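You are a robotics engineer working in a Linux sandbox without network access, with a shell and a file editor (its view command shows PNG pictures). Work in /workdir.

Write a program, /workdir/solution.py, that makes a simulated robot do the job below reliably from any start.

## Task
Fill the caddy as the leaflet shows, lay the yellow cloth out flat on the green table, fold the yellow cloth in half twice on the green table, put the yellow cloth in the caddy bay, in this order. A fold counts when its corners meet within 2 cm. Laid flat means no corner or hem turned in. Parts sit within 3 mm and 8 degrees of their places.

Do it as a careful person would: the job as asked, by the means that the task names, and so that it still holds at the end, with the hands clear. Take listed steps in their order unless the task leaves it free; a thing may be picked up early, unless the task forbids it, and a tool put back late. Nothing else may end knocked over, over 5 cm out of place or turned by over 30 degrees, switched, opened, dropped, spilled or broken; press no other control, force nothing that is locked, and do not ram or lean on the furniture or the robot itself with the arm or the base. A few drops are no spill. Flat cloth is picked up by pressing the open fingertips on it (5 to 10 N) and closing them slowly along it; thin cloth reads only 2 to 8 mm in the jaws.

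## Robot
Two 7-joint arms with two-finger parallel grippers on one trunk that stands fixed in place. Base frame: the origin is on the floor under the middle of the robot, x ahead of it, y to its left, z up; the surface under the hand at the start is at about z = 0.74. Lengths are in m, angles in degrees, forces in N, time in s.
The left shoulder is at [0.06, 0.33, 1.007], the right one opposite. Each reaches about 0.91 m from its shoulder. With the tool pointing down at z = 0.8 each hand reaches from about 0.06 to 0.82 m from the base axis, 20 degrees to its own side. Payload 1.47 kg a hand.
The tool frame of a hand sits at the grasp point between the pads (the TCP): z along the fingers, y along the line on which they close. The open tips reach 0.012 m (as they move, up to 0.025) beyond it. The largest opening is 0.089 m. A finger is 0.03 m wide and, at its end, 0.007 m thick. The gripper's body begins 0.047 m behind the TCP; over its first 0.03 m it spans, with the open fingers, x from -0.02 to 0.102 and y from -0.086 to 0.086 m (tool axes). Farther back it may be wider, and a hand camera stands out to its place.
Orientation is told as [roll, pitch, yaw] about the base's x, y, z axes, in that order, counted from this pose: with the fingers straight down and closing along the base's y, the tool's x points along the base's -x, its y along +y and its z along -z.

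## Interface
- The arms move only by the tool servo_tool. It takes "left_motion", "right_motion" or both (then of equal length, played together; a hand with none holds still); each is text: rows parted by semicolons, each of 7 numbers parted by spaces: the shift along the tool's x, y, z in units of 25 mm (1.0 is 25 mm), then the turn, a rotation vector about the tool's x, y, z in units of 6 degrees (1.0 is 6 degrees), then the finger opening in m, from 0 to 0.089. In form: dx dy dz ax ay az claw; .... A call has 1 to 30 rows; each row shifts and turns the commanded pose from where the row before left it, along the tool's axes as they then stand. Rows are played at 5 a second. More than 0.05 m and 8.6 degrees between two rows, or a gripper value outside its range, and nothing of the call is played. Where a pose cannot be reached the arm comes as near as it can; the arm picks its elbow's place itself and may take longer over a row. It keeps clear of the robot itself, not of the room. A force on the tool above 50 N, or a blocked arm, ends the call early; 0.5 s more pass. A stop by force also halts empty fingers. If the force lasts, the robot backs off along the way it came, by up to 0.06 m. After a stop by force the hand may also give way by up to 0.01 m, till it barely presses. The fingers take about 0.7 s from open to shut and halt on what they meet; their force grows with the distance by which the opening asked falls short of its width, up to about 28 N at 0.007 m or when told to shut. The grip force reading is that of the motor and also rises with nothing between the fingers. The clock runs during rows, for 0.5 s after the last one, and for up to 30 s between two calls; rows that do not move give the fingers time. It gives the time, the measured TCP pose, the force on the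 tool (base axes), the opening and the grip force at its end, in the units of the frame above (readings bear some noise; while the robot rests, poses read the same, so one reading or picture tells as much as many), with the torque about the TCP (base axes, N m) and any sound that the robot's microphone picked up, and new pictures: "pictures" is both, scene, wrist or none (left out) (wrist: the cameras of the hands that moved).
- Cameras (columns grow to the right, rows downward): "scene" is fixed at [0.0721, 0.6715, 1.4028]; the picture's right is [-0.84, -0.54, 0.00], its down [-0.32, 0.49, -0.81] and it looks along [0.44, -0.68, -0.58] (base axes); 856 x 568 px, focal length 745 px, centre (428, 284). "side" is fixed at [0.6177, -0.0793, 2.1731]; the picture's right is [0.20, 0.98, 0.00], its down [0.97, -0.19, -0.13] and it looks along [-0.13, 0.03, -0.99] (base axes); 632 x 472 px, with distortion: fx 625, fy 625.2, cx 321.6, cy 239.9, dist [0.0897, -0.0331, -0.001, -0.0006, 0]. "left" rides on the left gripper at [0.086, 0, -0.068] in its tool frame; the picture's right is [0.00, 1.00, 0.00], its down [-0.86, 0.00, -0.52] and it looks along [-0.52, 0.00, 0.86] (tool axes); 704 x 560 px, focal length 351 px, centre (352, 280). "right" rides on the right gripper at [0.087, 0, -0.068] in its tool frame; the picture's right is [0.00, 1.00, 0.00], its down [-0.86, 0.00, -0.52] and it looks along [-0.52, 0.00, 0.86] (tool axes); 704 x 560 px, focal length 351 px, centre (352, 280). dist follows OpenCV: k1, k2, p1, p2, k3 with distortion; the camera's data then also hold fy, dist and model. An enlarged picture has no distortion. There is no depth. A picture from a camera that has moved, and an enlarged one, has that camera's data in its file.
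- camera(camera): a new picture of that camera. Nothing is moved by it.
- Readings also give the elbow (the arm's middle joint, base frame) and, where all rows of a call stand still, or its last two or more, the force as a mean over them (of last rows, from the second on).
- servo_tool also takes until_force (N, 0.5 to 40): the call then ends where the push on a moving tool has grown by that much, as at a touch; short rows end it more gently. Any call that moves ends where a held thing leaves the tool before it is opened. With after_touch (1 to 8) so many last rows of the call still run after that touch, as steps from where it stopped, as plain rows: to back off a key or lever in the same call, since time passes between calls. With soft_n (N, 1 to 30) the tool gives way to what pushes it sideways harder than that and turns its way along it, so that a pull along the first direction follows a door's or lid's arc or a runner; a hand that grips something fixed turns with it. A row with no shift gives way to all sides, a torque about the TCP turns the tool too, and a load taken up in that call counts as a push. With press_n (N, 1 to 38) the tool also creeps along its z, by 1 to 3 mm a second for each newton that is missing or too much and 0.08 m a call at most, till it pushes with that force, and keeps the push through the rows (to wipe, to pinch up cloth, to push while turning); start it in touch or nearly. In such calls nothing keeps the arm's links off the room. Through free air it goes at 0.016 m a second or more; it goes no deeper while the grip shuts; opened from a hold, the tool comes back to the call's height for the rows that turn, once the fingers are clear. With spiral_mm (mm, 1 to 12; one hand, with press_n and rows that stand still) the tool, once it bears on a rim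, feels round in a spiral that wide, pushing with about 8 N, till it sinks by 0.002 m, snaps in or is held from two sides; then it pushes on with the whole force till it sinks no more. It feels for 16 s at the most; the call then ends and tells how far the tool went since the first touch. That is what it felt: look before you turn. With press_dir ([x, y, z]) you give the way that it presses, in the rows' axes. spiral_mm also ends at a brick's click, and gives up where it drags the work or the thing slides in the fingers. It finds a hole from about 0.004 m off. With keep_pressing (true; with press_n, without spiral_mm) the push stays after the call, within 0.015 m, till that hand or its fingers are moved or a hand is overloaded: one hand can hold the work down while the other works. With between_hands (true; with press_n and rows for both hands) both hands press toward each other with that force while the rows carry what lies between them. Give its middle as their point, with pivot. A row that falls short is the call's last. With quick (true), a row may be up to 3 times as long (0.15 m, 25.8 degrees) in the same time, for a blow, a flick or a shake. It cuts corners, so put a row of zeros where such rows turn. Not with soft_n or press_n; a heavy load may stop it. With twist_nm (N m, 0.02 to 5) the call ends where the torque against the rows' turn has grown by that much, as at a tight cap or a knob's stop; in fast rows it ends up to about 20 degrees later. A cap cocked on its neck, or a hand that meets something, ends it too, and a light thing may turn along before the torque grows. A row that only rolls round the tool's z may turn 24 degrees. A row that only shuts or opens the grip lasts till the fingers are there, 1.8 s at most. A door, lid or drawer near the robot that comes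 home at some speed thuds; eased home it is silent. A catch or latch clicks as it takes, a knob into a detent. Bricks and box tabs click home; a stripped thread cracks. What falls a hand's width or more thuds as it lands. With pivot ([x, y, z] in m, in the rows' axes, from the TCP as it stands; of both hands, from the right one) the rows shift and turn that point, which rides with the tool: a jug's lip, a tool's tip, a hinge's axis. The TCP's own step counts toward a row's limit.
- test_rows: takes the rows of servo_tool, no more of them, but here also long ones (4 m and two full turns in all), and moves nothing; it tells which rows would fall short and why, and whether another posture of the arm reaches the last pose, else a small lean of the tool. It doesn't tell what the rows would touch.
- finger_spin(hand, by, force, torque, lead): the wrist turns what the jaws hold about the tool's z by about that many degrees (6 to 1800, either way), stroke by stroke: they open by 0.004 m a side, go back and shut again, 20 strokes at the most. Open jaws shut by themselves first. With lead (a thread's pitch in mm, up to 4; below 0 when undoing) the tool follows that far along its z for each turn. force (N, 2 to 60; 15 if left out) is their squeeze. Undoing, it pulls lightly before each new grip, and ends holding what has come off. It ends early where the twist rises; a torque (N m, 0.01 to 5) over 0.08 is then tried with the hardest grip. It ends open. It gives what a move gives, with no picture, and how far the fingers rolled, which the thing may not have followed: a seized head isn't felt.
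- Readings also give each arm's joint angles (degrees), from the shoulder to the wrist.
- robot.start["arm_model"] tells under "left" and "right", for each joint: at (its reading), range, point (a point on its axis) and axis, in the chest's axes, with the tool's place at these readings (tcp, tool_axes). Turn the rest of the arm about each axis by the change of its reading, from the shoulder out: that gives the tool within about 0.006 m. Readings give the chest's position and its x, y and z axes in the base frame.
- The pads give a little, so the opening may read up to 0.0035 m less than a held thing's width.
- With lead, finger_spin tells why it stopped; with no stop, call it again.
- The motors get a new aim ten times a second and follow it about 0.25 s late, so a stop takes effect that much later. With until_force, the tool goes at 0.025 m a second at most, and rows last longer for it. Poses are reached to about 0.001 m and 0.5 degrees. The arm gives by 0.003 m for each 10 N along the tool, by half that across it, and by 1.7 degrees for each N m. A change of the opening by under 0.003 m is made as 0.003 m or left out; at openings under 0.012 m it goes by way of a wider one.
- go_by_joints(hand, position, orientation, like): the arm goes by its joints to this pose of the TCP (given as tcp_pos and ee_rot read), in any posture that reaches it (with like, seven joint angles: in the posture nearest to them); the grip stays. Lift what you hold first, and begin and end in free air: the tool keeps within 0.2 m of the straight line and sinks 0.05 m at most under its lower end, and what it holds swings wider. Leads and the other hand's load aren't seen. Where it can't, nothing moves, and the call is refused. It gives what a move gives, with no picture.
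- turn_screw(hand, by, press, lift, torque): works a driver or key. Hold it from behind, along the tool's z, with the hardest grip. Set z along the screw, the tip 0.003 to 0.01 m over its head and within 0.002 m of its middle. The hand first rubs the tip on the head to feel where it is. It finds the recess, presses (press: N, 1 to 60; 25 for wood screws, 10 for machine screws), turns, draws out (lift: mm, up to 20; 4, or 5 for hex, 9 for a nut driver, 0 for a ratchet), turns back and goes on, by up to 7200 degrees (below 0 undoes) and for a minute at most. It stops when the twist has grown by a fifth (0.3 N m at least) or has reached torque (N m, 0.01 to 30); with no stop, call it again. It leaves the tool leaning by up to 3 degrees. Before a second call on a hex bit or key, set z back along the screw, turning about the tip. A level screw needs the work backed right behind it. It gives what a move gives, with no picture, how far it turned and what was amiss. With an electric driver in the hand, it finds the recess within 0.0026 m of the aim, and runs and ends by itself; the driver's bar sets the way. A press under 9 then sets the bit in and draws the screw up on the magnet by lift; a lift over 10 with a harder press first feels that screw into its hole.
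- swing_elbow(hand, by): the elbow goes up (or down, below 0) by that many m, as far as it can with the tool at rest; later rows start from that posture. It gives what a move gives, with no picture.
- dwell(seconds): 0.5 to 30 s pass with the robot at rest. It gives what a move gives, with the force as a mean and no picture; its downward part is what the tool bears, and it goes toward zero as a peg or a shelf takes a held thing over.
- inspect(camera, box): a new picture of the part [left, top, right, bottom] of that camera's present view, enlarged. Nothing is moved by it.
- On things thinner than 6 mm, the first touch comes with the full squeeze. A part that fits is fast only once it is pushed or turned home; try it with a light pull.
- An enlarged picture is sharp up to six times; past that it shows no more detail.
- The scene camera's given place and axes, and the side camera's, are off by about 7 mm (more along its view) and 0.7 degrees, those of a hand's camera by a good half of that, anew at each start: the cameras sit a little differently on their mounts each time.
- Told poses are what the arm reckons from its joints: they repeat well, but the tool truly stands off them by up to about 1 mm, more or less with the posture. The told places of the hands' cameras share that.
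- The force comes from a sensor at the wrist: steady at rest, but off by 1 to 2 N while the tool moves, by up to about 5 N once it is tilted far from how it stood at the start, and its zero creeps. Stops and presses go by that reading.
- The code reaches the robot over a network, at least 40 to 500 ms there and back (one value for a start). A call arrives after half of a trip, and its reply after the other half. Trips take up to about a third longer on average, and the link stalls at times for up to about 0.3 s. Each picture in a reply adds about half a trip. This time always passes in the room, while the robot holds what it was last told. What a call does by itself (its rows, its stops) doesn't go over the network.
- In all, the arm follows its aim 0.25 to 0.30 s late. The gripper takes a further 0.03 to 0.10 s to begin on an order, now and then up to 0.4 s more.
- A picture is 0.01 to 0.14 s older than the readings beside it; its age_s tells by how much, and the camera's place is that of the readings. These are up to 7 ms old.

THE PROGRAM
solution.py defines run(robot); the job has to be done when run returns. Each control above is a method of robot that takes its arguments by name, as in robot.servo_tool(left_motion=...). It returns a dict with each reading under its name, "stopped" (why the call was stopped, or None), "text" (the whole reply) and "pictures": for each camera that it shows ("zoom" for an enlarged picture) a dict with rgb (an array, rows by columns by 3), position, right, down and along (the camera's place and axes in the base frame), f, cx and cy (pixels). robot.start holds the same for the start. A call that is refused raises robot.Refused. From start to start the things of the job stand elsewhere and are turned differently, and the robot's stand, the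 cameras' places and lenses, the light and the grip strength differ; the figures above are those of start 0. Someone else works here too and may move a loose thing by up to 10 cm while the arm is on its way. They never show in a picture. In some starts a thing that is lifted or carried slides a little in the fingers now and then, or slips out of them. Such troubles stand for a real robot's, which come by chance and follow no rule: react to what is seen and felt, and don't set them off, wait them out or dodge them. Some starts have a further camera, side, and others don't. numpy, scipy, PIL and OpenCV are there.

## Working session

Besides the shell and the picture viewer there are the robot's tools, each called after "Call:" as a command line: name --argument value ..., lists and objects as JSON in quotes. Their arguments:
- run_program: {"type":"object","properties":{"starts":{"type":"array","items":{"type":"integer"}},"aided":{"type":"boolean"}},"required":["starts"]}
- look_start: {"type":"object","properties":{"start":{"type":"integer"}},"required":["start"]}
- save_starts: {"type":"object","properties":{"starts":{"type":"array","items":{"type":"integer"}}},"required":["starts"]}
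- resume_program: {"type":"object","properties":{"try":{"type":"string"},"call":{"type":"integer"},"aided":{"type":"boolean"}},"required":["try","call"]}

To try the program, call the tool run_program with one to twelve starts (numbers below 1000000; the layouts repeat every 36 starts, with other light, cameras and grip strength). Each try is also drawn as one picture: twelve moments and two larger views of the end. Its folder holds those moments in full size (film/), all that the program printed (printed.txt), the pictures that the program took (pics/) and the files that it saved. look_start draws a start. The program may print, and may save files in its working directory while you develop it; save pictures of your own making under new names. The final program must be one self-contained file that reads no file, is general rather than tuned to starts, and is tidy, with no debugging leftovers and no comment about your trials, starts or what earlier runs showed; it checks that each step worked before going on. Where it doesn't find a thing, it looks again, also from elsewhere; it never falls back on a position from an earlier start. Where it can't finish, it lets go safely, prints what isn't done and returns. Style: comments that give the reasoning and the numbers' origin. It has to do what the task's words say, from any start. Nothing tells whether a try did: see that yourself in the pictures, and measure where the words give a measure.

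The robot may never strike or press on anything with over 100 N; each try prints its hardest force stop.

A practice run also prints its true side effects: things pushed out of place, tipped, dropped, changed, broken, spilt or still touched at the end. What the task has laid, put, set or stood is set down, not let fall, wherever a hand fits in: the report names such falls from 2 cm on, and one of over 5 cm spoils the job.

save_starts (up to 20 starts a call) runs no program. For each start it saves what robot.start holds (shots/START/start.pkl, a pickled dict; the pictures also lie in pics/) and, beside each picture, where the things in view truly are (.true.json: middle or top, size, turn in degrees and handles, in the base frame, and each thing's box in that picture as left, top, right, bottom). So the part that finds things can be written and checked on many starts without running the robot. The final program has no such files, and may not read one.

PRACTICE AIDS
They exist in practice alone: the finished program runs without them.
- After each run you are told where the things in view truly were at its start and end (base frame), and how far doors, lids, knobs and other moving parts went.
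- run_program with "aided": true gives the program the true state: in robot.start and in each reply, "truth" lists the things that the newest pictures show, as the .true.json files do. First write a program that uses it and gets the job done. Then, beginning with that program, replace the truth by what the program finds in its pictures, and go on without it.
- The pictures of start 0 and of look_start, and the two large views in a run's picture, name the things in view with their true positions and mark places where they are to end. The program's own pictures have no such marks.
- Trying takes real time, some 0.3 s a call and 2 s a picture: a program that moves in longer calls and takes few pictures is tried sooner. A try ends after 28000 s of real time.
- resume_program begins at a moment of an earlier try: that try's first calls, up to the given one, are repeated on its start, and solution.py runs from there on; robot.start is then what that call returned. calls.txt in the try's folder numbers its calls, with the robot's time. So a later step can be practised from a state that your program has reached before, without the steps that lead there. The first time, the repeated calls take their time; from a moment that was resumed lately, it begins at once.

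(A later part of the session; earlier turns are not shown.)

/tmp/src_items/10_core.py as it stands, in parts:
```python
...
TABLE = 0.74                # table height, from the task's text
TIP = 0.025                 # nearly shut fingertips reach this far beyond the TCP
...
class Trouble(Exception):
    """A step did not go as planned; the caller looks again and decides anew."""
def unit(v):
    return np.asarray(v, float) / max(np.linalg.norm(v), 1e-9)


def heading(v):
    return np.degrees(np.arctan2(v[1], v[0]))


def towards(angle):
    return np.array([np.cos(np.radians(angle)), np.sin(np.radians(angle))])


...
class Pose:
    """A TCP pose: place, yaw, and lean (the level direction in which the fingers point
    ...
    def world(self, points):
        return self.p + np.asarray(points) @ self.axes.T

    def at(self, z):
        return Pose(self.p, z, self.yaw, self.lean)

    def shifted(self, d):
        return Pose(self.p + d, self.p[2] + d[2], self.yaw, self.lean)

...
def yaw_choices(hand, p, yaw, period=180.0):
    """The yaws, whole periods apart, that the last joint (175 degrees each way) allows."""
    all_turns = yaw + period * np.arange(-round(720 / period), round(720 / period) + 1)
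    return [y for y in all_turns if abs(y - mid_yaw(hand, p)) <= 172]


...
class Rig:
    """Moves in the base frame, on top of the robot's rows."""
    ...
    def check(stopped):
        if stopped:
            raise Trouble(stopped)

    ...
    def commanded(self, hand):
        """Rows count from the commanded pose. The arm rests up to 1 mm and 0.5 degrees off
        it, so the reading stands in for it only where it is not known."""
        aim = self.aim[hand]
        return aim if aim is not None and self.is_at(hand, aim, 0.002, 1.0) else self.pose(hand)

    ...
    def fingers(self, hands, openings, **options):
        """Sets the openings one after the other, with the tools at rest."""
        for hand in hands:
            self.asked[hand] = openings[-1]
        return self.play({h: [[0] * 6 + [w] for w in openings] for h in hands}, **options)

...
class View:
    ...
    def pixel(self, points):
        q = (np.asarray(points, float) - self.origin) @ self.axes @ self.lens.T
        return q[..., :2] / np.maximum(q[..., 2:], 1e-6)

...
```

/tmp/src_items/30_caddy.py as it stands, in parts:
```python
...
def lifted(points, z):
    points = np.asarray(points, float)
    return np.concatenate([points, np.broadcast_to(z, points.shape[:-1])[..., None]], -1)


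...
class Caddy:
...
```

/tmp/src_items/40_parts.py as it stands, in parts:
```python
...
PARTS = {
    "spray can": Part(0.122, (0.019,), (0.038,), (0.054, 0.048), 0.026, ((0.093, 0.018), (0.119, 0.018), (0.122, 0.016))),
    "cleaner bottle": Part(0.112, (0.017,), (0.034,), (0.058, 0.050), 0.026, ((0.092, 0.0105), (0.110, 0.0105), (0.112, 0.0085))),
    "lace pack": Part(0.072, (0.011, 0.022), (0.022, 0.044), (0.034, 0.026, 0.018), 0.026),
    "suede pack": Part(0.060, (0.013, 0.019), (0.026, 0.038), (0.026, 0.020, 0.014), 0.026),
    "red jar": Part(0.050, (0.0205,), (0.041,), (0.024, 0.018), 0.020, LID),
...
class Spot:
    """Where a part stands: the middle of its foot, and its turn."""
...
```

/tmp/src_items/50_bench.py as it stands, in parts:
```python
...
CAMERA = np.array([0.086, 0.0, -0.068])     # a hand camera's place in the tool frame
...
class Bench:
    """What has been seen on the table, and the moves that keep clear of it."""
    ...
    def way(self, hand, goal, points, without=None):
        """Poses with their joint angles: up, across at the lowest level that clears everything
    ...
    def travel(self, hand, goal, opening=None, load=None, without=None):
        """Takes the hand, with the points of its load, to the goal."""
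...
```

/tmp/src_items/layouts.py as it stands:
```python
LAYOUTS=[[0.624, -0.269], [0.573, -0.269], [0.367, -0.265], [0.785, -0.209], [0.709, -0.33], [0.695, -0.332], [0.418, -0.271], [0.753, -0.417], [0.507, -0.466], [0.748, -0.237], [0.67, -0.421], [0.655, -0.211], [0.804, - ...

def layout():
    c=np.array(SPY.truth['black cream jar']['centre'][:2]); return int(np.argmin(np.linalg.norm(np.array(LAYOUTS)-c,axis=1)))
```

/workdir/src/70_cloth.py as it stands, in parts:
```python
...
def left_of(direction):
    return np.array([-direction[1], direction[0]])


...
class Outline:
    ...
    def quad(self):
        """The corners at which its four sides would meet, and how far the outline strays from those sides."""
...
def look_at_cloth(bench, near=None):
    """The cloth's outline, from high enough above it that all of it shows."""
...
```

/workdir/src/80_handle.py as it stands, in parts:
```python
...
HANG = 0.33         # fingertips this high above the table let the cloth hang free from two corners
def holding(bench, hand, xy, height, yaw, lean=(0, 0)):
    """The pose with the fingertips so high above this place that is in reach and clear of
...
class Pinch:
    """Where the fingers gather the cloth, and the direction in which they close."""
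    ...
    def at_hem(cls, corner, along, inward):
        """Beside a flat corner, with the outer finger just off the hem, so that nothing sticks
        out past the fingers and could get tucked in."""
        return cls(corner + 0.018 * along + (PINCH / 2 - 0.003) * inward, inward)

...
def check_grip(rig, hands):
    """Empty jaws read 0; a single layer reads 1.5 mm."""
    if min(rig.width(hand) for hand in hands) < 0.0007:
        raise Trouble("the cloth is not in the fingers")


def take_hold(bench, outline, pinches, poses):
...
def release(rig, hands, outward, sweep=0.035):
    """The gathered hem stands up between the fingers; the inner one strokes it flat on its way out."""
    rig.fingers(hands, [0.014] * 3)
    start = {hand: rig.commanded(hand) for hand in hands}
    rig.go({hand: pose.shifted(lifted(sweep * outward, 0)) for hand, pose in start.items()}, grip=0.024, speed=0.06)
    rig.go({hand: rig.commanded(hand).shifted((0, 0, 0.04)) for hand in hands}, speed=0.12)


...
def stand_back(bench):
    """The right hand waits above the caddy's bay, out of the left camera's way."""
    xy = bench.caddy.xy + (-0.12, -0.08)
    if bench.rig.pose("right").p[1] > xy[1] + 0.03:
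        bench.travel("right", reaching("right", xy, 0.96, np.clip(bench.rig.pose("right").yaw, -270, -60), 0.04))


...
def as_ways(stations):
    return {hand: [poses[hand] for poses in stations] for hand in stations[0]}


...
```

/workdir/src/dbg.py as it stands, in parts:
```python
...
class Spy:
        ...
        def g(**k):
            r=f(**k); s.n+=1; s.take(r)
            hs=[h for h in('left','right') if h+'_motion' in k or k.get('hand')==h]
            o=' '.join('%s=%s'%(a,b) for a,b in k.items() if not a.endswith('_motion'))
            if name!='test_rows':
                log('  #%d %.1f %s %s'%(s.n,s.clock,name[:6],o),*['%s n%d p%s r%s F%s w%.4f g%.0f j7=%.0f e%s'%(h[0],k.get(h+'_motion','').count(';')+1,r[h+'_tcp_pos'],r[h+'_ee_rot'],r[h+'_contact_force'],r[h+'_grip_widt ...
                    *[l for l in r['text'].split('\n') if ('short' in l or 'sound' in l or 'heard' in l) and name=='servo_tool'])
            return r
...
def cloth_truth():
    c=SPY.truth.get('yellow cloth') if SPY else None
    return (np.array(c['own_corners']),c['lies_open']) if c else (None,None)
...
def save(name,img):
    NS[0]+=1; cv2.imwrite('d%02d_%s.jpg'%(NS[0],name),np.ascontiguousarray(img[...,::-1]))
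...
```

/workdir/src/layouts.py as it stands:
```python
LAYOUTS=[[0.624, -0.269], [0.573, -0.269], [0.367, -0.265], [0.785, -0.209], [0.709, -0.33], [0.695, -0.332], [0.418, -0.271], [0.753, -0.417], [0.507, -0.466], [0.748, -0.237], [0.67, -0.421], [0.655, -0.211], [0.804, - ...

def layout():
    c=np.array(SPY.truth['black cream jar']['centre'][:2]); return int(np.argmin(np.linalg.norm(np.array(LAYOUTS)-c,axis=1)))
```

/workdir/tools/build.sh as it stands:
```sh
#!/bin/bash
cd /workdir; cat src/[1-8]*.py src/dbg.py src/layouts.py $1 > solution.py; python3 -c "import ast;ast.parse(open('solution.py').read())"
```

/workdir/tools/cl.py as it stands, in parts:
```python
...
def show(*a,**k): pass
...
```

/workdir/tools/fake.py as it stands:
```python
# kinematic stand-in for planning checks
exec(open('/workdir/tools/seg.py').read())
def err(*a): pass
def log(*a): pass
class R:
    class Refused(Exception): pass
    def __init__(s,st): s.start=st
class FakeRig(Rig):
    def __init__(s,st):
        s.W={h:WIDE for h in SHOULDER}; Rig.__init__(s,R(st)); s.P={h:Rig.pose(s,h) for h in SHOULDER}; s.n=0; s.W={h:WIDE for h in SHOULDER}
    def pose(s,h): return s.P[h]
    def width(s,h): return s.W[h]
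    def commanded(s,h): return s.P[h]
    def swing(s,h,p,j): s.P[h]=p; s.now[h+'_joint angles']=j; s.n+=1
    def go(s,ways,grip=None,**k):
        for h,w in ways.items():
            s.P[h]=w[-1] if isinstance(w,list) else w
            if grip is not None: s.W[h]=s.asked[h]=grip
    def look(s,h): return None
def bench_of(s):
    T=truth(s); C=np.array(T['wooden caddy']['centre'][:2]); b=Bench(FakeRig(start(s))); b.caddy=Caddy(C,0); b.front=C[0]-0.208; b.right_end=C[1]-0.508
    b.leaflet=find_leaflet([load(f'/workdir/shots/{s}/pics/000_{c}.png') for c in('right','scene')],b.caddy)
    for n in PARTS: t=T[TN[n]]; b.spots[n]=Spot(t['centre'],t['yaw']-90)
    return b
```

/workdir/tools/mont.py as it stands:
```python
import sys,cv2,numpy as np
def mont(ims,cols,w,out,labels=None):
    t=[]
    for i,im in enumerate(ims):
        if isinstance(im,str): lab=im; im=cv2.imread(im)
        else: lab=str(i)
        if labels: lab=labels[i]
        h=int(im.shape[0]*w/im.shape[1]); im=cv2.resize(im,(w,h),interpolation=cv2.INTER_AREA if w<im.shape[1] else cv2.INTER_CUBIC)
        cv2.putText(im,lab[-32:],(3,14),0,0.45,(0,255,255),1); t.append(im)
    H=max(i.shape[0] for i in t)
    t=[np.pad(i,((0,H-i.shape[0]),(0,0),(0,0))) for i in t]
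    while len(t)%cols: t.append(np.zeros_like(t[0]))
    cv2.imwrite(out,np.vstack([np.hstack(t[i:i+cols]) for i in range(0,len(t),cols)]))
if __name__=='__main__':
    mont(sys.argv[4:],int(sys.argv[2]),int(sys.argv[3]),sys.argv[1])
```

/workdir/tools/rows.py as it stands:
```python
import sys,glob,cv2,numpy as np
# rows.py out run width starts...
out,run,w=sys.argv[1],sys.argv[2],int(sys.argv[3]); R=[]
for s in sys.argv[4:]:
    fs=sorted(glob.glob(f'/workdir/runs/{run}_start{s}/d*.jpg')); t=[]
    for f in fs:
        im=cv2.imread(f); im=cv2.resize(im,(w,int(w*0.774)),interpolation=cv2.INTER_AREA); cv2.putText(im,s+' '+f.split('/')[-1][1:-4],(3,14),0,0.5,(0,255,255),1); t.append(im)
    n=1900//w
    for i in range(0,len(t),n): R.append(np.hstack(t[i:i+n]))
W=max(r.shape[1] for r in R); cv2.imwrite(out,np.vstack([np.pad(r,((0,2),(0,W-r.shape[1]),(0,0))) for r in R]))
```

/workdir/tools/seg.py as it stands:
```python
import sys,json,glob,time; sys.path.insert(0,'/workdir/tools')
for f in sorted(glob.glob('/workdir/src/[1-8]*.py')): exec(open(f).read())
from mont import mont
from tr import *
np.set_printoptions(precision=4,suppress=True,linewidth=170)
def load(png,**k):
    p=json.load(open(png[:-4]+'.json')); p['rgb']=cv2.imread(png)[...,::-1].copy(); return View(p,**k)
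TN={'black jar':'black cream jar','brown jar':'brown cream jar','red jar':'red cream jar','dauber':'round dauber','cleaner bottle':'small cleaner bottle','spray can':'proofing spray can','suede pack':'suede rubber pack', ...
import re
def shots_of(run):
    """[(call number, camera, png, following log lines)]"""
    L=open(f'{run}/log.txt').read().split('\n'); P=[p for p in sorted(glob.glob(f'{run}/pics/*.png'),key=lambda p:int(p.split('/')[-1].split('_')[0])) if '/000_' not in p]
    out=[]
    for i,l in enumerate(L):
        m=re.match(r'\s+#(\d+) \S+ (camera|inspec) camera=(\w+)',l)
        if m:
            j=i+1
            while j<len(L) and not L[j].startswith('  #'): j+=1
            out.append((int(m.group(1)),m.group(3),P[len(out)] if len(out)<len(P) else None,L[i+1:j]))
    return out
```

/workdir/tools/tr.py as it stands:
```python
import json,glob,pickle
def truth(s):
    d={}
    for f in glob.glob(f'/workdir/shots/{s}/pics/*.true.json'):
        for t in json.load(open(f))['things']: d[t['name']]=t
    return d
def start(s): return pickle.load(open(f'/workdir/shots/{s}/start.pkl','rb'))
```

```bash
cd /workdir; cat > tools/resume.py <<'E'
# resume.py run -> src snippet with what a resumed try needs
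import sys,re,pickle,numpy as np
exec(open('/workdir/tools/fake.py').read())
run=sys.argv[1]; s=int(run.split('start')[1])%36; st=start(s); b=bench_of(s); T=open(f'/workdir/runs/{run}/log.txt').read()
m={h:[float(x) for x in g.split()] for h,g in re.findall(r'CAL (\w+) \[[^]]*\] \S+ \S+ \[([^]]*)\]',T)}
import json
print('RES=',json.loads(json.dumps(dict(arm=st['arm_model'],chest=st['chest position'],mount=m,caddy=list(b.caddy.xy),leaf=[*b.leaflet.xy,b.leaflet.angle]),default=lambda a:np.array(a).tolist())))
print('''
def resumed(robot):
    robot.start=dict(robot.start); robot.start.setdefault('arm_model',RES['arm']); robot.start.setdefault('chest position',RES['chest'])
    rig=Rig(robot); b=Bench(rig); b.caddy=Caddy(RES['caddy'],0); b.leaflet=Spot(RES['leaf'][:2],RES['leaf'][2]); b.front=b.caddy.xy[0]-0.208; b.right_end=b.caddy.xy[1]-0.508
    b.stowed=set(PARTS); robot.truth.setdefault('wooden caddy',{'centre':RES['caddy']})
    for h,m in RES['mount'].items(): rig.mount[h]=np.array(m)
    return b
''')
E
cat > src/85_fold.py <<'E'


# ---------------------------------------------------------------- folding it

def corners_from(outline, direction):
    """The outline's four corners, anticlockwise; the first two end the side that faces this way."""
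    corners = outline.quad()[0]
    return np.roll(corners, -np.argmax((corners + np.roll(corners, -1, 0)) @ direction), 0)


def carry_over(bench, pinches, poses, goals, outward):
    """Takes the held hem along an arc to its goal. The arc is a little flatter than the cloth
    allows, so that it does not pull at the half that stays."""
    rig, stations = bench.rig, []
    for angle in (30, 55, 80, 105, 130, 155, 170, 180):
        cos, sin = towards(angle)
        stations.append({hand: holding(bench, hand, pinch.xy + (goals[hand] - pinch.xy) * (1 - cos) / 2, 0.008 + 0.09 * sin, poses[hand].yaw)
                         for hand, pinch in pinches.items()})
    rig.check(rig.go(as_ways(stations), speed=0.1, settle=1))
    check_grip(rig, pinches)
    rig.look('left'); log('   OVER',[rig.pose(h).p for h in pinches],cloth_truth()[0].round(3).tolist())
    release(rig, list(pinches), outward)


def fold_once(bench, outline):
    """Both hands take the near corners to the far ones."""
    near_left, near_right, far_right, far_left = corners_from(outline, towards(180))
    along, far_along = unit(near_left - near_right), unit(far_left - far_right)
    inward = -left_of(along)
    pinches = {"right": Pinch.at_hem(near_right, along, inward), "left": Pinch.at_hem(near_left, -along, inward)}
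    poses = {hand: min(pinches[hand].poses(bench, hand), key=lambda pose: abs(pose.yaw - yaw), default=None)
             for hand, yaw in (("right", -90), ("left", 270))}
    if None in poses.values():
        raise Trouble("a near corner is out of reach")
    goals = {"right": far_right + 0.018 * far_along - 0.025 * inward, "left": far_left - 0.018 * far_along - 0.025 * inward}
    show(outline,'fold1',pinches.values())
    take_hold(bench, outline, pinches, poses)
    carry_over(bench, pinches, poses, goals, inward)


def fold_again(bench, outline):
    """The two hands don't fit side by side on the short edge, so the left one takes its middle."""
    a, b, c, d = corners_from(outline, towards(-90))
    inward = left_of(unit(b - a))
    pinch = Pinch((a + b) / 2 + (INSET2 + OPEN2 / 2) * inward, inward, OPEN2)
    pose = min(pinch.poses(bench, "left"), key=lambda pose: abs(pose.yaw - 180), default=None)
    if pose is None:
        raise Trouble("the short edge is out of reach")
    show(outline,'fold2',[pinch])
    take_hold(bench, outline, {"left": pinch}, {"left": pose})
    carry_over(bench, {"left": pinch}, {"left": pose}, {"left": (c + d) / 2 - (INSET2 + OPEN2 - 0.008) * inward}, inward)
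E
cat > exp5.py <<'E'

INSET2,OPEN2=-0.003,0.036
def state(bench):
    stand_back(bench); o=look_at_cloth(bench); q,st=o.quad()
    log('STATE',o.area,st,q.round(3).tolist(),np.linalg.norm(q-np.roll(q,1,0),axis=1),cloth_truth()[0].round(3).tolist()); return o
def run(robot):
    global SPY
    SPY=robot=Spy(robot); bench=resumed(robot)
    try:
        fold_once(bench,state(bench))
        fold_again(bench,state(bench))
        show(state(bench),'end')
    except Trouble as t: print('TROUBLE',t)
E
python3 tools/resume.py 014_start17 > /tmp/res.py; tools/build.sh "/tmp/res.py exp5.py"; tail -3 runs/014_start17/calls.txt | cut -c1-200
```

```text
121 249.5 s camera
122 251.3 s go_by_joints
123 251.8 s camera
```

Call:
resume_program --try "014_start17" --call 123 --aided true

```text
start 17: the program ran to its end; ended at 335 s after 45 calls; force stops 0; side effects: none; picture: runs/015_start17/film.png
truly, at the start (base frame, m): black cream jar middle [0.503, -0.243, 0.765], turned -11.0 degrees; brown cream jar middle [0.422, -0.291, 0.765], turned -36.0 degrees; red cream jar middle [0.591, -0.249, 0.765], turned 25.0 degrees; round dauber middle [0.486, -0.324, 0.775], turned 177.0 degrees; small cleaner bottle middle [0.637, -0.339, 0.796], turned -95.0 degrees; proofing spray can middle [0.567, -0.323, 0.801], turned 97.0 degrees; suede rubber pack middle [0.602, -0.395, 0.77], turned 178.0 degrees; lace pack middle [0.335, -0.319, 0.776], turned 158.0 degrees; yellow cloth middle [0.557, 0.289, 0.76], its own corners [[0.64, 0.321, 0.749], [0.589, 0.251, 0.741], [0.604, 0.214, 0.764], [0.499, 0.407, 0.742]], 21% lying open; green table top [0.62, 0.08, 0.74], turned -90.0 degrees; caddy bay top [0.422, -0.06, 0.746], turned -90.0 degrees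; wooden caddy middle [0.48, -0.06, 0.758], turned -90.0 degrees
truly, at the end (base frame, m): black cream jar middle [0.503, -0.243, 0.765], turned -11.0 degrees; brown cream jar middle [0.422, -0.291, 0.765], turned -36.0 degrees; red cream jar middle [0.591, -0.249, 0.765], turned 25.0 degrees; round dauber middle [0.486, -0.324, 0.775], turned 177.0 degrees; small cleaner bottle middle [0.637, -0.339, 0.796], turned -95.0 degrees; proofing spray can middle [0.567, -0.323, 0.801], turned 97.0 degrees; suede rubber pack middle [0.602, -0.395, 0.77], turned 178.0 degrees; lace pack middle [0.335, -0.319, 0.776], turned 158.0 degrees; yellow cloth middle [0.543, 0.366, 0.745], its own corners [[0.621, 0.465, 0.741], [0.62, 0.418, 0.741], [0.589, 0.42, 0.741], [0.585, 0.394, 0.747]], 29% lying open; green table top [0.62, 0.08, 0.74], turned -90.0 degrees; caddy bay top [0.422, -0.06, 0.746], turned -90.0 degrees; wooden caddy middle [0.48, -0.06, 0.758], turned -90.0 degrees
```

```bash
cd /workdir; grep -v "go_by\|camera" runs/015_start17/log.txt | cut -c1-250; python3 tools/rows.py v/a.png 015 600 17
```

```text
STATE 0.0857 0.0049 [[0.33, 0.087], [0.621, 0.114], [0.594, 0.406], [0.305, 0.381]] [0.2954 0.2921 0.2935 0.2906] [[0.33, 0.085, 0.741], [0.308, 0.378, 0.747], [0.591, 0.406, 0.754], [0.625, 0.119, 0.741]]
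  #3 255.9 servo_  l n1 p[0.4883, 0.2701, 1.0948] r[0.0, -0.2, 179.9] F[-0.3, 0.2, 0.0] w0.0355 g0 j7=7 e[0.07 0.33 1.3 ]
  #6 262.3 servo_  r n2 p[0.344, 0.1066, 0.8241] r[-0.1, 0.1, -85.0] F[-0.2, 0.1, 0.2] w0.0358 g0 j7=-38 e[ 0.14 -0.2   1.26]
  #8 264.4 servo_  l n2 p[0.3213, 0.3646, 0.7837] r[-0.3, -0.1, -85.0] F[-0.1, 0.3, 0.2] w0.0355 g0 j7=87 e[0.03 0.32 1.3 ] r n2 p[0.344, 0.1067, 0.7837] r[-0.1, 0.1, -85.0] F[-0.3, 0.4, -0.3] w0.0358 g0 j7=-38 e[ 0.16 -0.19  1.25]
  #9 266.5 servo_ until_force=5 r n4 p[0.3439, 0.1071, 0.766] r[0.0, 0.1, -85.0] F[-0.6, 0.4, 0.3] w0.0358 g0 j7=-38 e[ 0.16 -0.18  1.24] STOP stopped in row 4 (right hand): the force on the tool changed by as much as was asked; the commanded pose no
  #10 273.2 servo_ press_n=7 press_dir=[0.0, 0.0, 1.0] r n5 p[0.3457, 0.1081, 0.7659] r[0.4, 0.0, -85.1] F[0.5, -0.1, 6.0] w0.0029 g9 j7=-37 e[ 0.16 -0.18  1.24]
  #11 275.3 servo_ until_force=5 l n4 p[0.3216, 0.3645, 0.7667] r[-0.1, -0.1, -85.0] F[-0.6, 0.1, 1.1] w0.0355 g0 j7=87 e[0.05 0.33 1.3 ] STOP stopped in row 4 (left hand): the force on the tool changed by as much as was asked; the commanded pose now
  #12 278.1 servo_ press_n=7 press_dir=[0.0, 0.0, 1.0] l n5 p[0.3244, 0.3647, 0.767] r[0.2, -0.1, -85.1] F[1.7, 1.0, 6.4] w0.0080 g22 j7=87 e[0.05 0.33 1.3 ]
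  #13 279.6 servo_  l n2 p[0.3182, 0.3642, 0.7796] r[-0.3, -0.2, -85.1] F[0.0, 0.1, -0.2] w0.0029 g6 j7=86 e[0.03 0.32 1.3 ] r n2 p[0.3434, 0.1061, 0.783] r[-0.1, 0.0, -85.1] F[-0.4, 0.3, -0.4] w0.0029 g9 j7=-37 e[ 0.16 -0.19  1.25]
   GRIP [('right', 0.0029, 9.2), ('left', 0.0029, 6.3)] [[0.346, 0.085, 0.759], [0.317, 0.367, 0.777], [0.574, 0.407, 0.754], [0.611, 0.119, 0.741]]
  #15 285.6 servo_  l n22 p[0.57, 0.3875, 0.773] r[-0.1, 0.3, -84.6] F[-0.1, 0.1, 0.0] w0.0029 g6 j7=90 e[0.23 0.35 1.25] r n22 p[0.5937, 0.1281, 0.7734] r[3.3, 2.3, -85.1] F[-0.5, -0.2, 0.0] w0.0029 g8 j7=-54 e[ 0.27 -0.15  1.12]
   OVER [array([0.5937, 0.1281, 0.7734]), array([0.57  , 0.3875, 0.773 ])] [[0.597, 0.109, 0.748], [0.57, 0.39, 0.771], [0.574, 0.407, 0.747], [0.61, 0.117, 0.741]]
  #17 288.0 servo_  l n3 p[0.57, 0.3875, 0.7732] r[-0.1, 0.3, -84.6] F[-0.1, 0.4, 0.0] w0.0134 g0 j7=90 e[0.23 0.35 1.25] r n3 p[0.5936, 0.128, 0.7732] r[3.3, 2.3, -85.1] F[-0.5, -0.1, 0.2] w0.0134 g0 j7=-54 e[ 0.27 -0.15  1.12]
  #18 289.7 servo_  l n3 p[0.605, 0.3911, 0.7728] r[-0.1, 0.3, -84.7] F[0.1, 0.0, 0.1] w0.0237 g0 j7=90 e[0.25 0.36 1.23] r n3 p[0.6282, 0.1313, 0.7737] r[3.3, 2.4, -85.2] F[-0.3, 0.0, -0.1] w0.0237 g0 j7=-56 e[ 0.29 -0.15  1.07]
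  #19 291.0 servo_  l n2 p[0.6046, 0.3907, 0.8132] r[-0.1, 0.3, -84.6] F[-0.3, 0.1, -0.2] w0.0237 g0 j7=90 e[0.23 0.35 1.25] r n2 p[0.628, 0.1313, 0.813] r[3.3, 2.3, -85.2] F[0.2, 0.0, -0.4] w0.0237 g0 j7=-56 e[ 0.28 -0.15  1.08]
  #20 292.2 servo_  r n1 p[0.628, 0.1315, 0.8157] r[3.3, 2.3, -85.2] F[0.0, 0.1, -0.5] w0.0237 g0 j7=-56 e[ 0.28 -0.15  1.08]
  #22 296.5 servo_  l n1 p[0.6048, 0.3906, 0.815] r[-0.1, 0.3, -84.6] F[-0.4, 0.2, 0.0] w0.0237 g0 j7=90 e[0.23 0.35 1.25]
  #24 301.3 servo_  l n2 p[0.4875, 0.27, 1.0946] r[-0.1, 0.0, -179.9] F[-0.5, 0.1, -0.2] w0.0883 g0 j7=8 e[0.07 0.33 1.3 ]
STATE 0.0465 0.0075 [[0.482, 0.101], [0.636, 0.115], [0.62, 0.409], [0.459, 0.399]] [0.2992 0.1545 0.2936 0.161 ] [[0.635, 0.114, 0.753], [0.619, 0.402, 0.741], [0.589, 0.407, 0.742], [0.615, 0.116, 0.741]]
  #28 306.4 servo_  l n1 p[0.5956, 0.2546, 1.1529] r[-0.1, 0.0, -179.9] F[-0.3, 0.2, -0.1] w0.0355 g0 j7=9 e[0.2  0.31 1.27]
  #31 310.7 servo_  l n3 p[0.5611, 0.1239, 0.7854] r[0.3, -8.0, -174.7] F[-0.3, 0.0, 0.2] w0.0352 g0 j7=23 e[0.25 0.26 1.23]
  #32 312.6 servo_ until_force=5 l n4 p[0.5616, 0.1238, 0.7679] r[0.3, -7.9, -174.7] F[-0.9, 0.3, 2.7] w0.0355 g1 j7=23 e[0.25 0.26 1.22]
  #33 314.7 servo_ press_n=7 press_dir=[0.13917310096006547, 2.6281511675516893e-18, 0.9902680687415704] l n5 p[0.5636, 0.1239, 0.768] r[-0.2, -7.9, -174.5] F[-0.6, 1.9, 7.4] w0.0035 g27 j7=24 e[0.26 0.25 1.22]
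  #34 316.1 servo_  l n2 p[0.559, 0.1231, 0.7811] r[0.1, -8.2, -174.5] F[-0.4, 0.0, 0.0] w0.0035 g28 j7=24 e[0.25 0.26 1.23]
   GRIP [('left', 0.0035, 27.9)] [[0.622, 0.098, 0.771], [0.621, 0.385, 0.741], [0.592, 0.39, 0.742], [0.598, 0.12, 0.746]]
  #36 322.1 servo_  l n22 p[0.5437, 0.3787, 0.775] r[0.2, 0.2, -175.0] F[-0.5, -0.9, 3.4] w0.0035 g28 j7=-5 e[0.21 0.33 1.26]
   OVER [array([0.5437, 0.3787, 0.775 ])] [[0.604, 0.364, 0.794], [0.62, 0.393, 0.741], [0.591, 0.395, 0.741], [0.586, 0.371, 0.752]]
  #38 324.7 servo_  l n3 p[0.5427, 0.3791, 0.774] r[0.2, 0.2, -175.0] F[-0.2, 0.3, 0.6] w0.0134 g0 j7=-5 e[0.21 0.33 1.26]
  #39 326.4 servo_  l n3 p[0.54, 0.4139, 0.7731] r[0.3, 0.2, -175.0] F[-0.4, 0.3, 0.3] w0.0237 g0 j7=-10 e[0.22 0.34 1.26]
  #40 327.9 servo_  l n2 p[0.5395, 0.4143, 0.8139] r[0.2, 0.3, -175.0] F[-0.5, 0.3, 0.2] w0.0237 g0 j7=-8 e[0.19 0.34 1.27]
  #42 331.9 servo_  l n2 p[0.4878, 0.2697, 1.0949] r[0.0, 0.1, -180.0] F[0.0, 0.1, -0.2] w0.0883 g0 j7=8 e[0.07 0.33 1.31]
STATE 0.0233 0.0086 [[0.467, 0.293], [0.631, 0.301], [0.621, 0.471], [0.46, 0.408]] [0.115  0.1646 0.1702 0.1723] [[0.621, 0.465, 0.741], [0.62, 0.418, 0.741], [0.589, 0.42, 0.741], [0.585, 0.394, 0.747]]
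```

View /workdir/v/a.png

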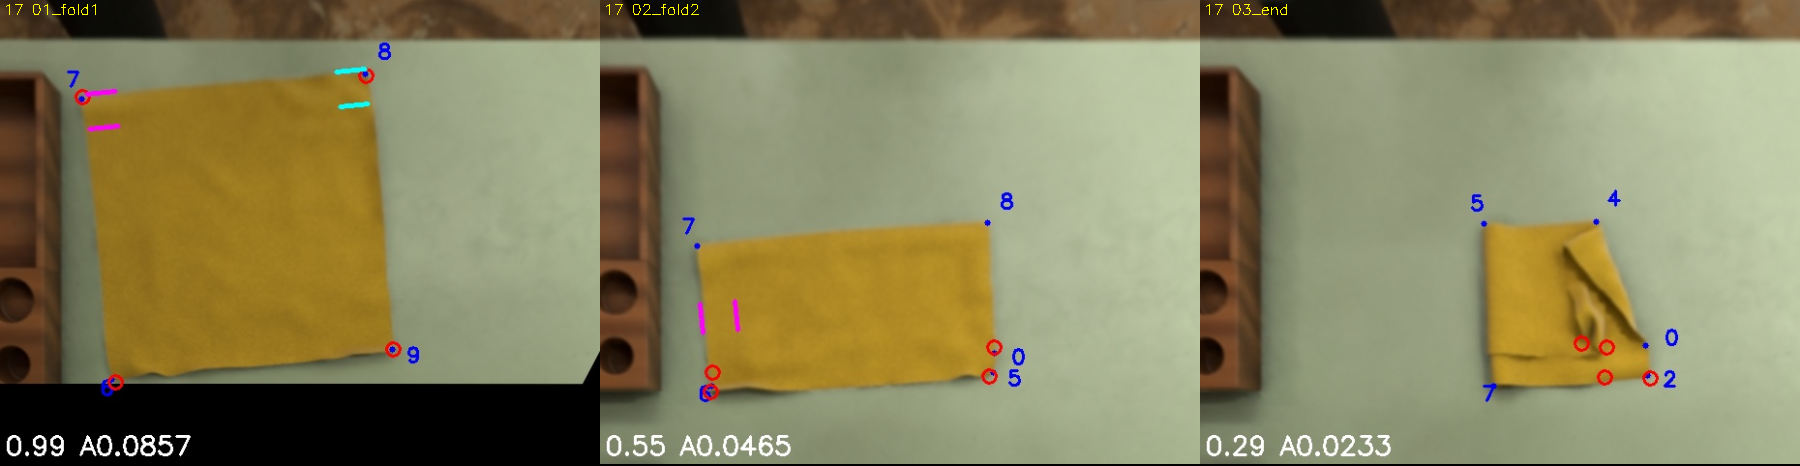

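```bash
cd /workdir; ls runs/015_start17/pics/*.png | tr '\n' ' '; python3 tools/mont.py v/a.png 4 470 $(ls runs/015_start17/pics/*left.png | tail -9 | head -8)
```

```text
runs/015_start17/pics/153_left.png runs/015_start17/pics/156_left.png runs/015_start17/pics/161_left.png runs/015_start17/pics/169_left.png runs/015_start17/pics/171_left.png runs/015_start17/pics/181_left.png runs/015_start17/pics/184_left.png runs/015_start17/pics/187_left.png runs/015_start17/pics/192_left.png runs/015_start17/pics/195_left.png runs/015_start17/pics/201_left.png runs/015_start17/pics/203_left.png 
```

View /workdir/v/a.png

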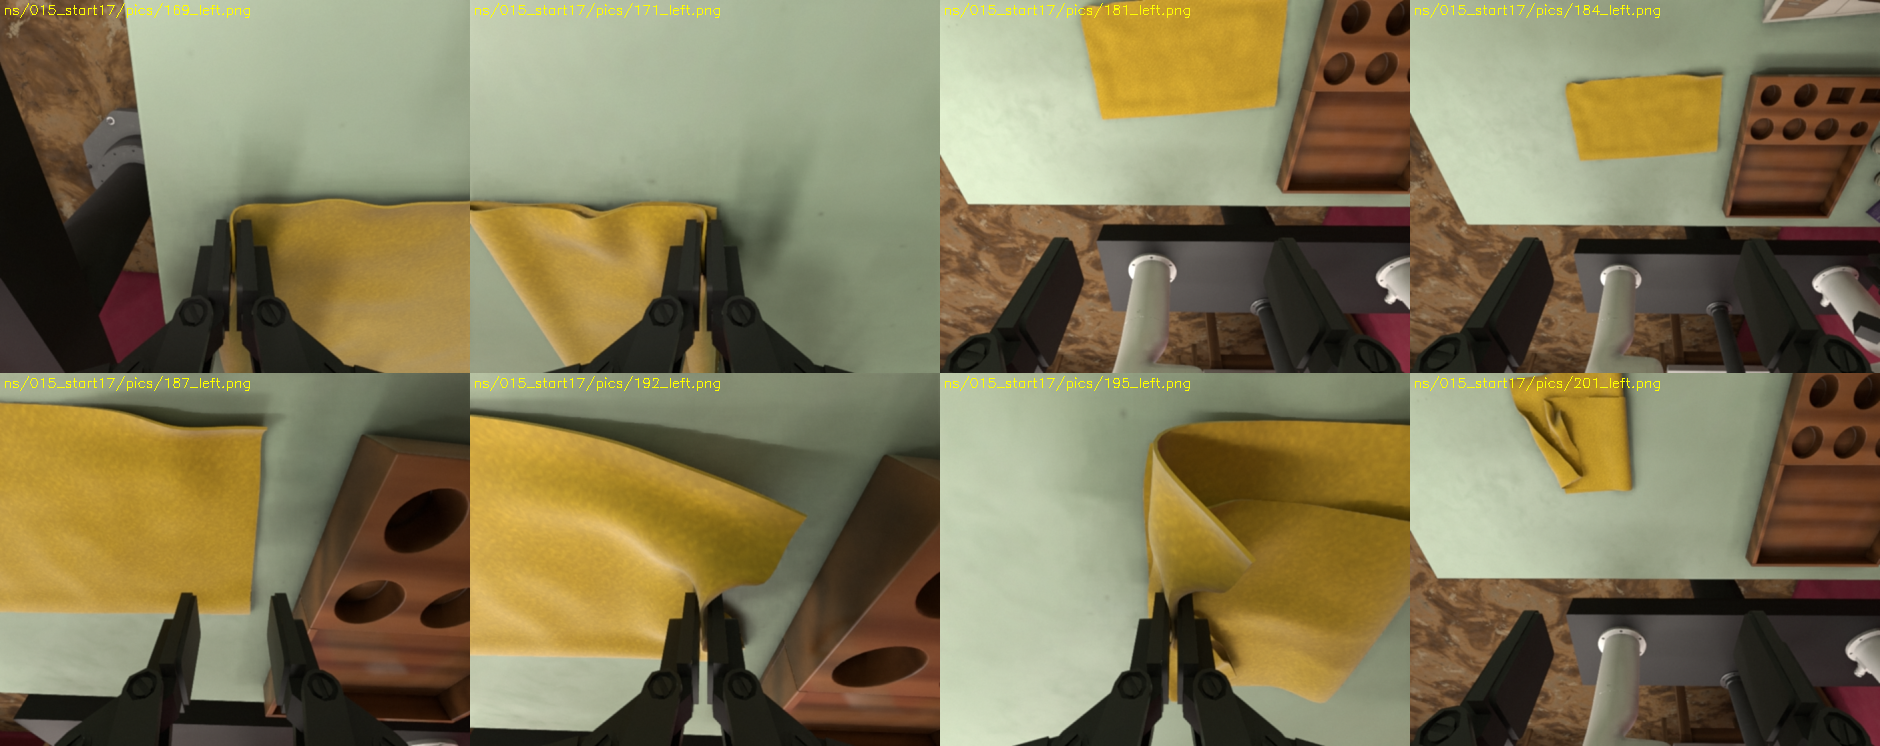

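```bash
cd /workdir; cat > exp5.py <<'E'

def state(bench,name=None):
    stand_back(bench); o=look_at_cloth(bench,NEAR[0]); q,st=o.quad(); NEAR[0]=o.middle; c=cloth_truth()[0]
    d=np.linalg.norm(c[:,None]-c,axis=2)[np.triu_indices(4,1)]
    log('STATE',o.area,st,np.linalg.norm(q-np.roll(q,1,0),axis=1),c.round(3).tolist(),np.sort(d).round(3)); return o
NEAR=[None]
def hang_fold(bench,outline,pinches,yaws,direction,back,stack):
    rig=bench.rig
    poses={h:min(p.poses(bench,h),key=lambda pose:abs(pose.yaw-yaws[h])) for h,p in pinches.items()}
    show(outline,'fold',pinches.values())
    take_hold(bench,outline,pinches,poses)
    st=lambda pts:as_ways([{h:holding(bench,h,p.xy+(a-back)*direction,z,poses[h].yaw) for h,p in pinches.items()} for a,z in pts])
    rig.check(rig.go(st([(back,0.1),(0,0.15)]),speed=0.1,settle=1)); rig.look('left'); log('  HANG',cloth_truth()[0].round(3).tolist()); save('hang',rig.robot.camera(camera='scene')['pictures']['scene']['rgb'])
    rig.check(rig.go(st([(0.02,0.13),(0.08,0.085),(0.14,0.03),(0.18,stack)]),speed=0.1,settle=1)); rig.look('left'); log('  OVER',[rig.pose(h).p for h in pinches],cloth_truth()[0].round(3).tolist())
    release(rig,list(pinches),direction)
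def run(robot):
    global SPY
    SPY=robot=Spy(robot); bench=resumed(robot)
    try:
        o=state(bench); nl,nr,fr,fl=corners_from(o,towards(180)); r,l=(nr+fr)/2,(nl+fl)/2; al=unit(l-r); fw=-left_of(al)
        hang_fold(bench,o,{'right':Pinch(r+0.02*al,fw),'left':Pinch(l-0.02*al,fw)},{'right':-90,'left':270},fw,0.08,0.008)
        o=state(bench); q=corners_from(o,towards(-90)); d=unit(q[2]+q[3]-q[0]-q[1])
        hang_fold(bench,o,{'left':Pinch(q.mean(0),d,0.045)},{'left':180},d,0.04,0.014)
        show(state(bench),'end')
    except Trouble as t: print('TROUBLE',t)
E
tools/build.sh "/tmp/res.py exp5.py"
```

```text
(no output)
```

Call:
resume_program --try "014_start17" --call 123 --aided true

```text
start 17: the program ran to its end; ended at 338 s after 47 calls; force stops 0; side effects: none; picture: runs/016_start17/film.png
truly, at the start (base frame, m): black cream jar middle [0.503, -0.243, 0.765], turned -11.0 degrees; brown cream jar middle [0.422, -0.291, 0.765], turned -36.0 degrees; red cream jar middle [0.591, -0.249, 0.765], turned 25.0 degrees; round dauber middle [0.486, -0.324, 0.775], turned 177.0 degrees; small cleaner bottle middle [0.637, -0.339, 0.796], turned -95.0 degrees; proofing spray can middle [0.567, -0.323, 0.801], turned 97.0 degrees; suede rubber pack middle [0.602, -0.395, 0.77], turned 178.0 degrees; lace pack middle [0.335, -0.319, 0.776], turned 158.0 degrees; yellow cloth middle [0.557, 0.289, 0.76], its own corners [[0.64, 0.321, 0.749], [0.589, 0.251, 0.741], [0.604, 0.214, 0.764], [0.499, 0.407, 0.742]], 21% lying open; green table top [0.62, 0.08, 0.74], turned -90.0 degrees; caddy bay top [0.422, -0.06, 0.746], turned -90.0 degrees; wooden caddy middle [0.48, -0.06, 0.758], turned -90.0 degrees
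truly, at the end (base frame, m): black cream jar middle [0.503, -0.243, 0.765], turned -11.0 degrees; brown cream jar middle [0.422, -0.291, 0.765], turned -36.0 degrees; red cream jar middle [0.591, -0.249, 0.765], turned 25.0 degrees; round dauber middle [0.486, -0.324, 0.775], turned 177.0 degrees; small cleaner bottle middle [0.637, -0.339, 0.796], turned -95.0 degrees; proofing spray can middle [0.567, -0.323, 0.801], turned 97.0 degrees; suede rubber pack middle [0.602, -0.395, 0.77], turned 178.0 degrees; lace pack middle [0.335, -0.319, 0.776], turned 158.0 degrees; yellow cloth middle [0.492, 0.334, 0.744], its own corners [[0.429, 0.255, 0.745], [0.43, 0.27, 0.741], [0.436, 0.255, 0.742], [0.431, 0.253, 0.745]], 27% lying open; green table top [0.62, 0.08, 0.74], turned -90.0 degrees; caddy bay top [0.422, -0.06, 0.746], turned -90.0 degrees; wooden caddy middle [0.48, -0.06, 0.758], turned -90.0 degrees
```

```bash
cd /workdir; cat > tools/see.sh <<'E'
#!/bin/bash
# last run: main log lines, and a montage of own pictures + close wrist pictures
cd /workdir; d=$(ls -d runs/* | tail -1); grep -v "^  #" $d/log.txt | cut -c1-${1:-260}
python3 - $d <<'P'
import sys; exec(open('/workdir/tools/seg.py').read()); d=sys.argv[1]
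L=open(d+'/log.txt').read().split('\n'); n=sum(1 for l in L if re.match(r'\s+#\d+ \S+ (camera|inspec)',l))
P=sorted(glob.glob(d+'/pics/*.png'),key=lambda p:int(p.split('/')[-1].split('_')[0]))[-n:]; k=0; W=[];lab=[]
for i,l in enumerate(L):
    if re.match(r'\s+#\d+ \S+ (camera|inspec)',l):
        t=L[i+1].split()[0] if L[i+1].strip() else ''
        if t in('GRIP','HANG','OVER','SEE'): W.append(P[k]); lab.append(t)
        k+=1
F=sorted(glob.glob(d+'/d*.jpg')); mont(F+W,6,310,'v/a.png',[f.split('/')[-1] for f in F]+lab)
P
E
chmod +x tools/see.sh; tools/see.sh
```

```text
STATE 0.0853 0.0059 [0.2952 0.2918 0.2929 0.2897] [[0.33, 0.085, 0.741], [0.308, 0.378, 0.747], [0.591, 0.406, 0.754], [0.625, 0.119, 0.741]] [0.284 0.289 0.294 0.297 0.409 0.414]
   GRIP [('right', 0.0029, 10.0), ('left', 0.0026, 27.5)] [[0.349, 0.083, 0.741], [0.32, 0.376, 0.746], [0.568, 0.408, 0.754], [0.608, 0.12, 0.741]]
  HANG [[0.4, 0.09, 0.759], [0.367, 0.382, 0.761], [0.387, 0.389, 0.763], [0.4, 0.1, 0.755]]
  OVER [array([0.573 , 0.1304, 0.7732]), array([0.5491, 0.3826, 0.773 ])] [[0.446, 0.095, 0.742], [0.423, 0.384, 0.765], [0.436, 0.393, 0.741], [0.445, 0.099, 0.741]]
STATE 0.0436 0.0046 [0.3004 0.1469 0.2919 0.1473] [[0.446, 0.095, 0.742], [0.423, 0.384, 0.765], [0.436, 0.393, 0.741], [0.445, 0.099, 0.741]] [0.004 0.029 0.287 0.291 0.294 0.298]
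   GRIP [('left', 0.0038, 28.0)] [[0.446, 0.109, 0.743], [0.424, 0.373, 0.747], [0.422, 0.379, 0.741], [0.444, 0.114, 0.742]]
  HANG [[0.435, 0.191, 0.756], [0.441, 0.214, 0.757], [0.448, 0.202, 0.747], [0.441, 0.191, 0.754]]
  OVER [array([0.4889, 0.3911, 0.7787])] [[0.431, 0.249, 0.745], [0.43, 0.27, 0.741], [0.436, 0.255, 0.742], [0.432, 0.25, 0.744]]
STATE 0.0228 0.0089 [0.1543 0.1518 0.1516 0.1484] [[0.429, 0.255, 0.745], [0.43, 0.27, 0.741], [0.436, 0.255, 0.742], [0.431, 0.253, 0.745]] [0.003 0.006 0.008 0.016 0.016 0.017]
```

View /workdir/v/a.png

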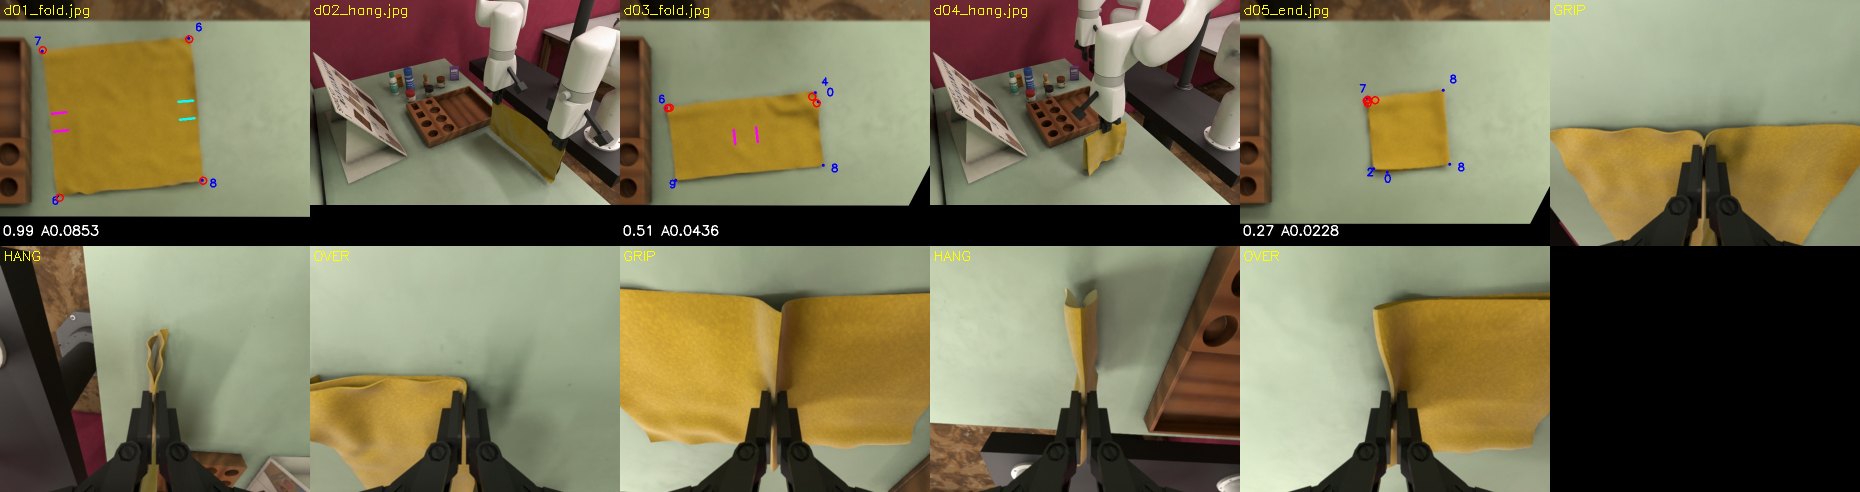

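```bash
cd /workdir; cp exp5.py /tmp/exp5_hang.py; cat > exp5.py <<'E'

def see(bench,p,yaw,d=0.1):
    rig=bench.rig
    pose=Pose((0,0),0,yaw,-25*towards(yaw)); cos,sin=towards(31.2); down=(150-280)/351
    pose=pose.shifted(lifted(p,TABLE)-pose.world(CAMERA+0.15*unit([-sin-down*cos,0,cos-down*sin])))
    bench.travel('left',pose.at(max(pose.p[2],0.80)),0.06); v=rig.look('left'); c=v.pixel(lifted(p,TABLE)).astype(int)
    rig.robot.inspect(camera='left',box=[int(c[0])-100,int(max(c[1]-80,0)),int(c[0])+100,int(max(c[1]-80,0))+160]); log('SEE',cloth_truth()[0].round(3).tolist())
def run(robot):
    global SPY
    SPY=robot=Spy(robot); bench=resumed(robot); rig=bench.rig
    try:
        rig.look('left'); c=cloth_truth()[0]; mid=c.mean(0)[:2]
        see(bench,c[2,:2],235); 
        see(bench,c[1,:2],270)
        for k in (2,1):
            inw=unit(mid-c[k,:2]); yaw=min(yaw_choices('left',c[k],heading(inw)-90),key=lambda y:abs(y-225))
            p=Pose(c[k,:2]+0.035*inw,TABLE+TIP+0.03,yaw); bench.travel('left',p,0.0)
            if k==2: rig.go({'left':[p.at(TABLE+TIP+0.0045),Pose(c[k,:2]-0.0*inw,TABLE+TIP+0.0045,yaw)]},speed=0.04)
            else: rig.go({'left':Pose(c[k,:2]+0.01*inw,TABLE+TIP+0.02,yaw)}); rig.go({'left':rig.commanded('left').at(TABLE+TIP+0.003)},speed=0.03)
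            rig.fingers(['left'],[0.0]*8,press_n=8); rig.look('left'); log('SEE',rig.pose('left').p,cloth_truth()[0].round(3).tolist())
            rig.go({'left':rig.pose('left').shifted((0,0,0.04))}); see(bench,c[k,:2],235 if k==2 else 270)
    except Trouble as t: print('TROUBLE',t)
E
tools/build.sh "/tmp/res.py exp5.py"
```

```text
(no output)
```

Call:
resume_program --try "014_start17" --call 123 --aided true

```text
start 17: the program ran to its end; ended at 308 s after 36 calls; force stops 0; side effects: none; picture: runs/017_start17/film.png
truly, at the start (base frame, m): black cream jar middle [0.503, -0.243, 0.765], turned -11.0 degrees; brown cream jar middle [0.422, -0.291, 0.765], turned -36.0 degrees; red cream jar middle [0.591, -0.249, 0.765], turned 25.0 degrees; round dauber middle [0.486, -0.324, 0.775], turned 177.0 degrees; small cleaner bottle middle [0.637, -0.339, 0.796], turned -95.0 degrees; proofing spray can middle [0.567, -0.323, 0.801], turned 97.0 degrees; suede rubber pack middle [0.602, -0.395, 0.77], turned 178.0 degrees; lace pack middle [0.335, -0.319, 0.776], turned 158.0 degrees; yellow cloth middle [0.557, 0.289, 0.76], its own corners [[0.64, 0.321, 0.749], [0.589, 0.251, 0.741], [0.604, 0.214, 0.764], [0.499, 0.407, 0.742]], 21% lying open; green table top [0.62, 0.08, 0.74], turned -90.0 degrees; caddy bay top [0.422, -0.06, 0.746], turned -90.0 degrees; wooden caddy middle [0.48, -0.06, 0.758], turned -90.0 degrees
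truly, at the end (base frame, m): black cream jar middle [0.503, -0.243, 0.765], turned -11.0 degrees; brown cream jar middle [0.422, -0.291, 0.765], turned -36.0 degrees; red cream jar middle [0.591, -0.249, 0.765], turned 25.0 degrees; round dauber middle [0.486, -0.324, 0.775], turned 177.0 degrees; small cleaner bottle middle [0.637, -0.339, 0.796], turned -95.0 degrees; proofing spray can middle [0.567, -0.323, 0.801], turned 97.0 degrees; suede rubber pack middle [0.602, -0.395, 0.77], turned 178.0 degrees; lace pack middle [0.335, -0.319, 0.776], turned 158.0 degrees; yellow cloth middle [0.464, 0.247, 0.742], its own corners [[0.33, 0.085, 0.741], [0.308, 0.378, 0.745], [0.596, 0.406, 0.752], [0.625, 0.119, 0.741]], 99% lying open; green table top [0.62, 0.08, 0.74], turned -90.0 degrees; caddy bay top [0.422, -0.06, 0.746], turned -90.0 degrees; wooden caddy middle [0.48, -0.06, 0.758], turned -90.0 degrees
```

```bash
cd /workdir; tools/see.sh
```

```text
SEE [[0.33, 0.085, 0.741], [0.308, 0.378, 0.747], [0.591, 0.406, 0.754], [0.625, 0.119, 0.741]]
SEE [[0.33, 0.085, 0.741], [0.308, 0.378, 0.747], [0.591, 0.406, 0.754], [0.625, 0.119, 0.741]]
SEE [0.5925 0.4061 0.7659] [[0.33, 0.085, 0.741], [0.308, 0.378, 0.747], [0.602, 0.406, 0.74], [0.625, 0.119, 0.741]]
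SEE [[0.33, 0.085, 0.741], [0.308, 0.378, 0.747], [0.596, 0.406, 0.752], [0.625, 0.119, 0.741]]
SEE [0.3166 0.3714 0.7661] [[0.33, 0.085, 0.741], [0.308, 0.378, 0.741], [0.596, 0.406, 0.752], [0.625, 0.119, 0.741]]
SEE [[0.33, 0.085, 0.741], [0.308, 0.378, 0.745], [0.596, 0.406, 0.752], [0.625, 0.119, 0.741]]
```

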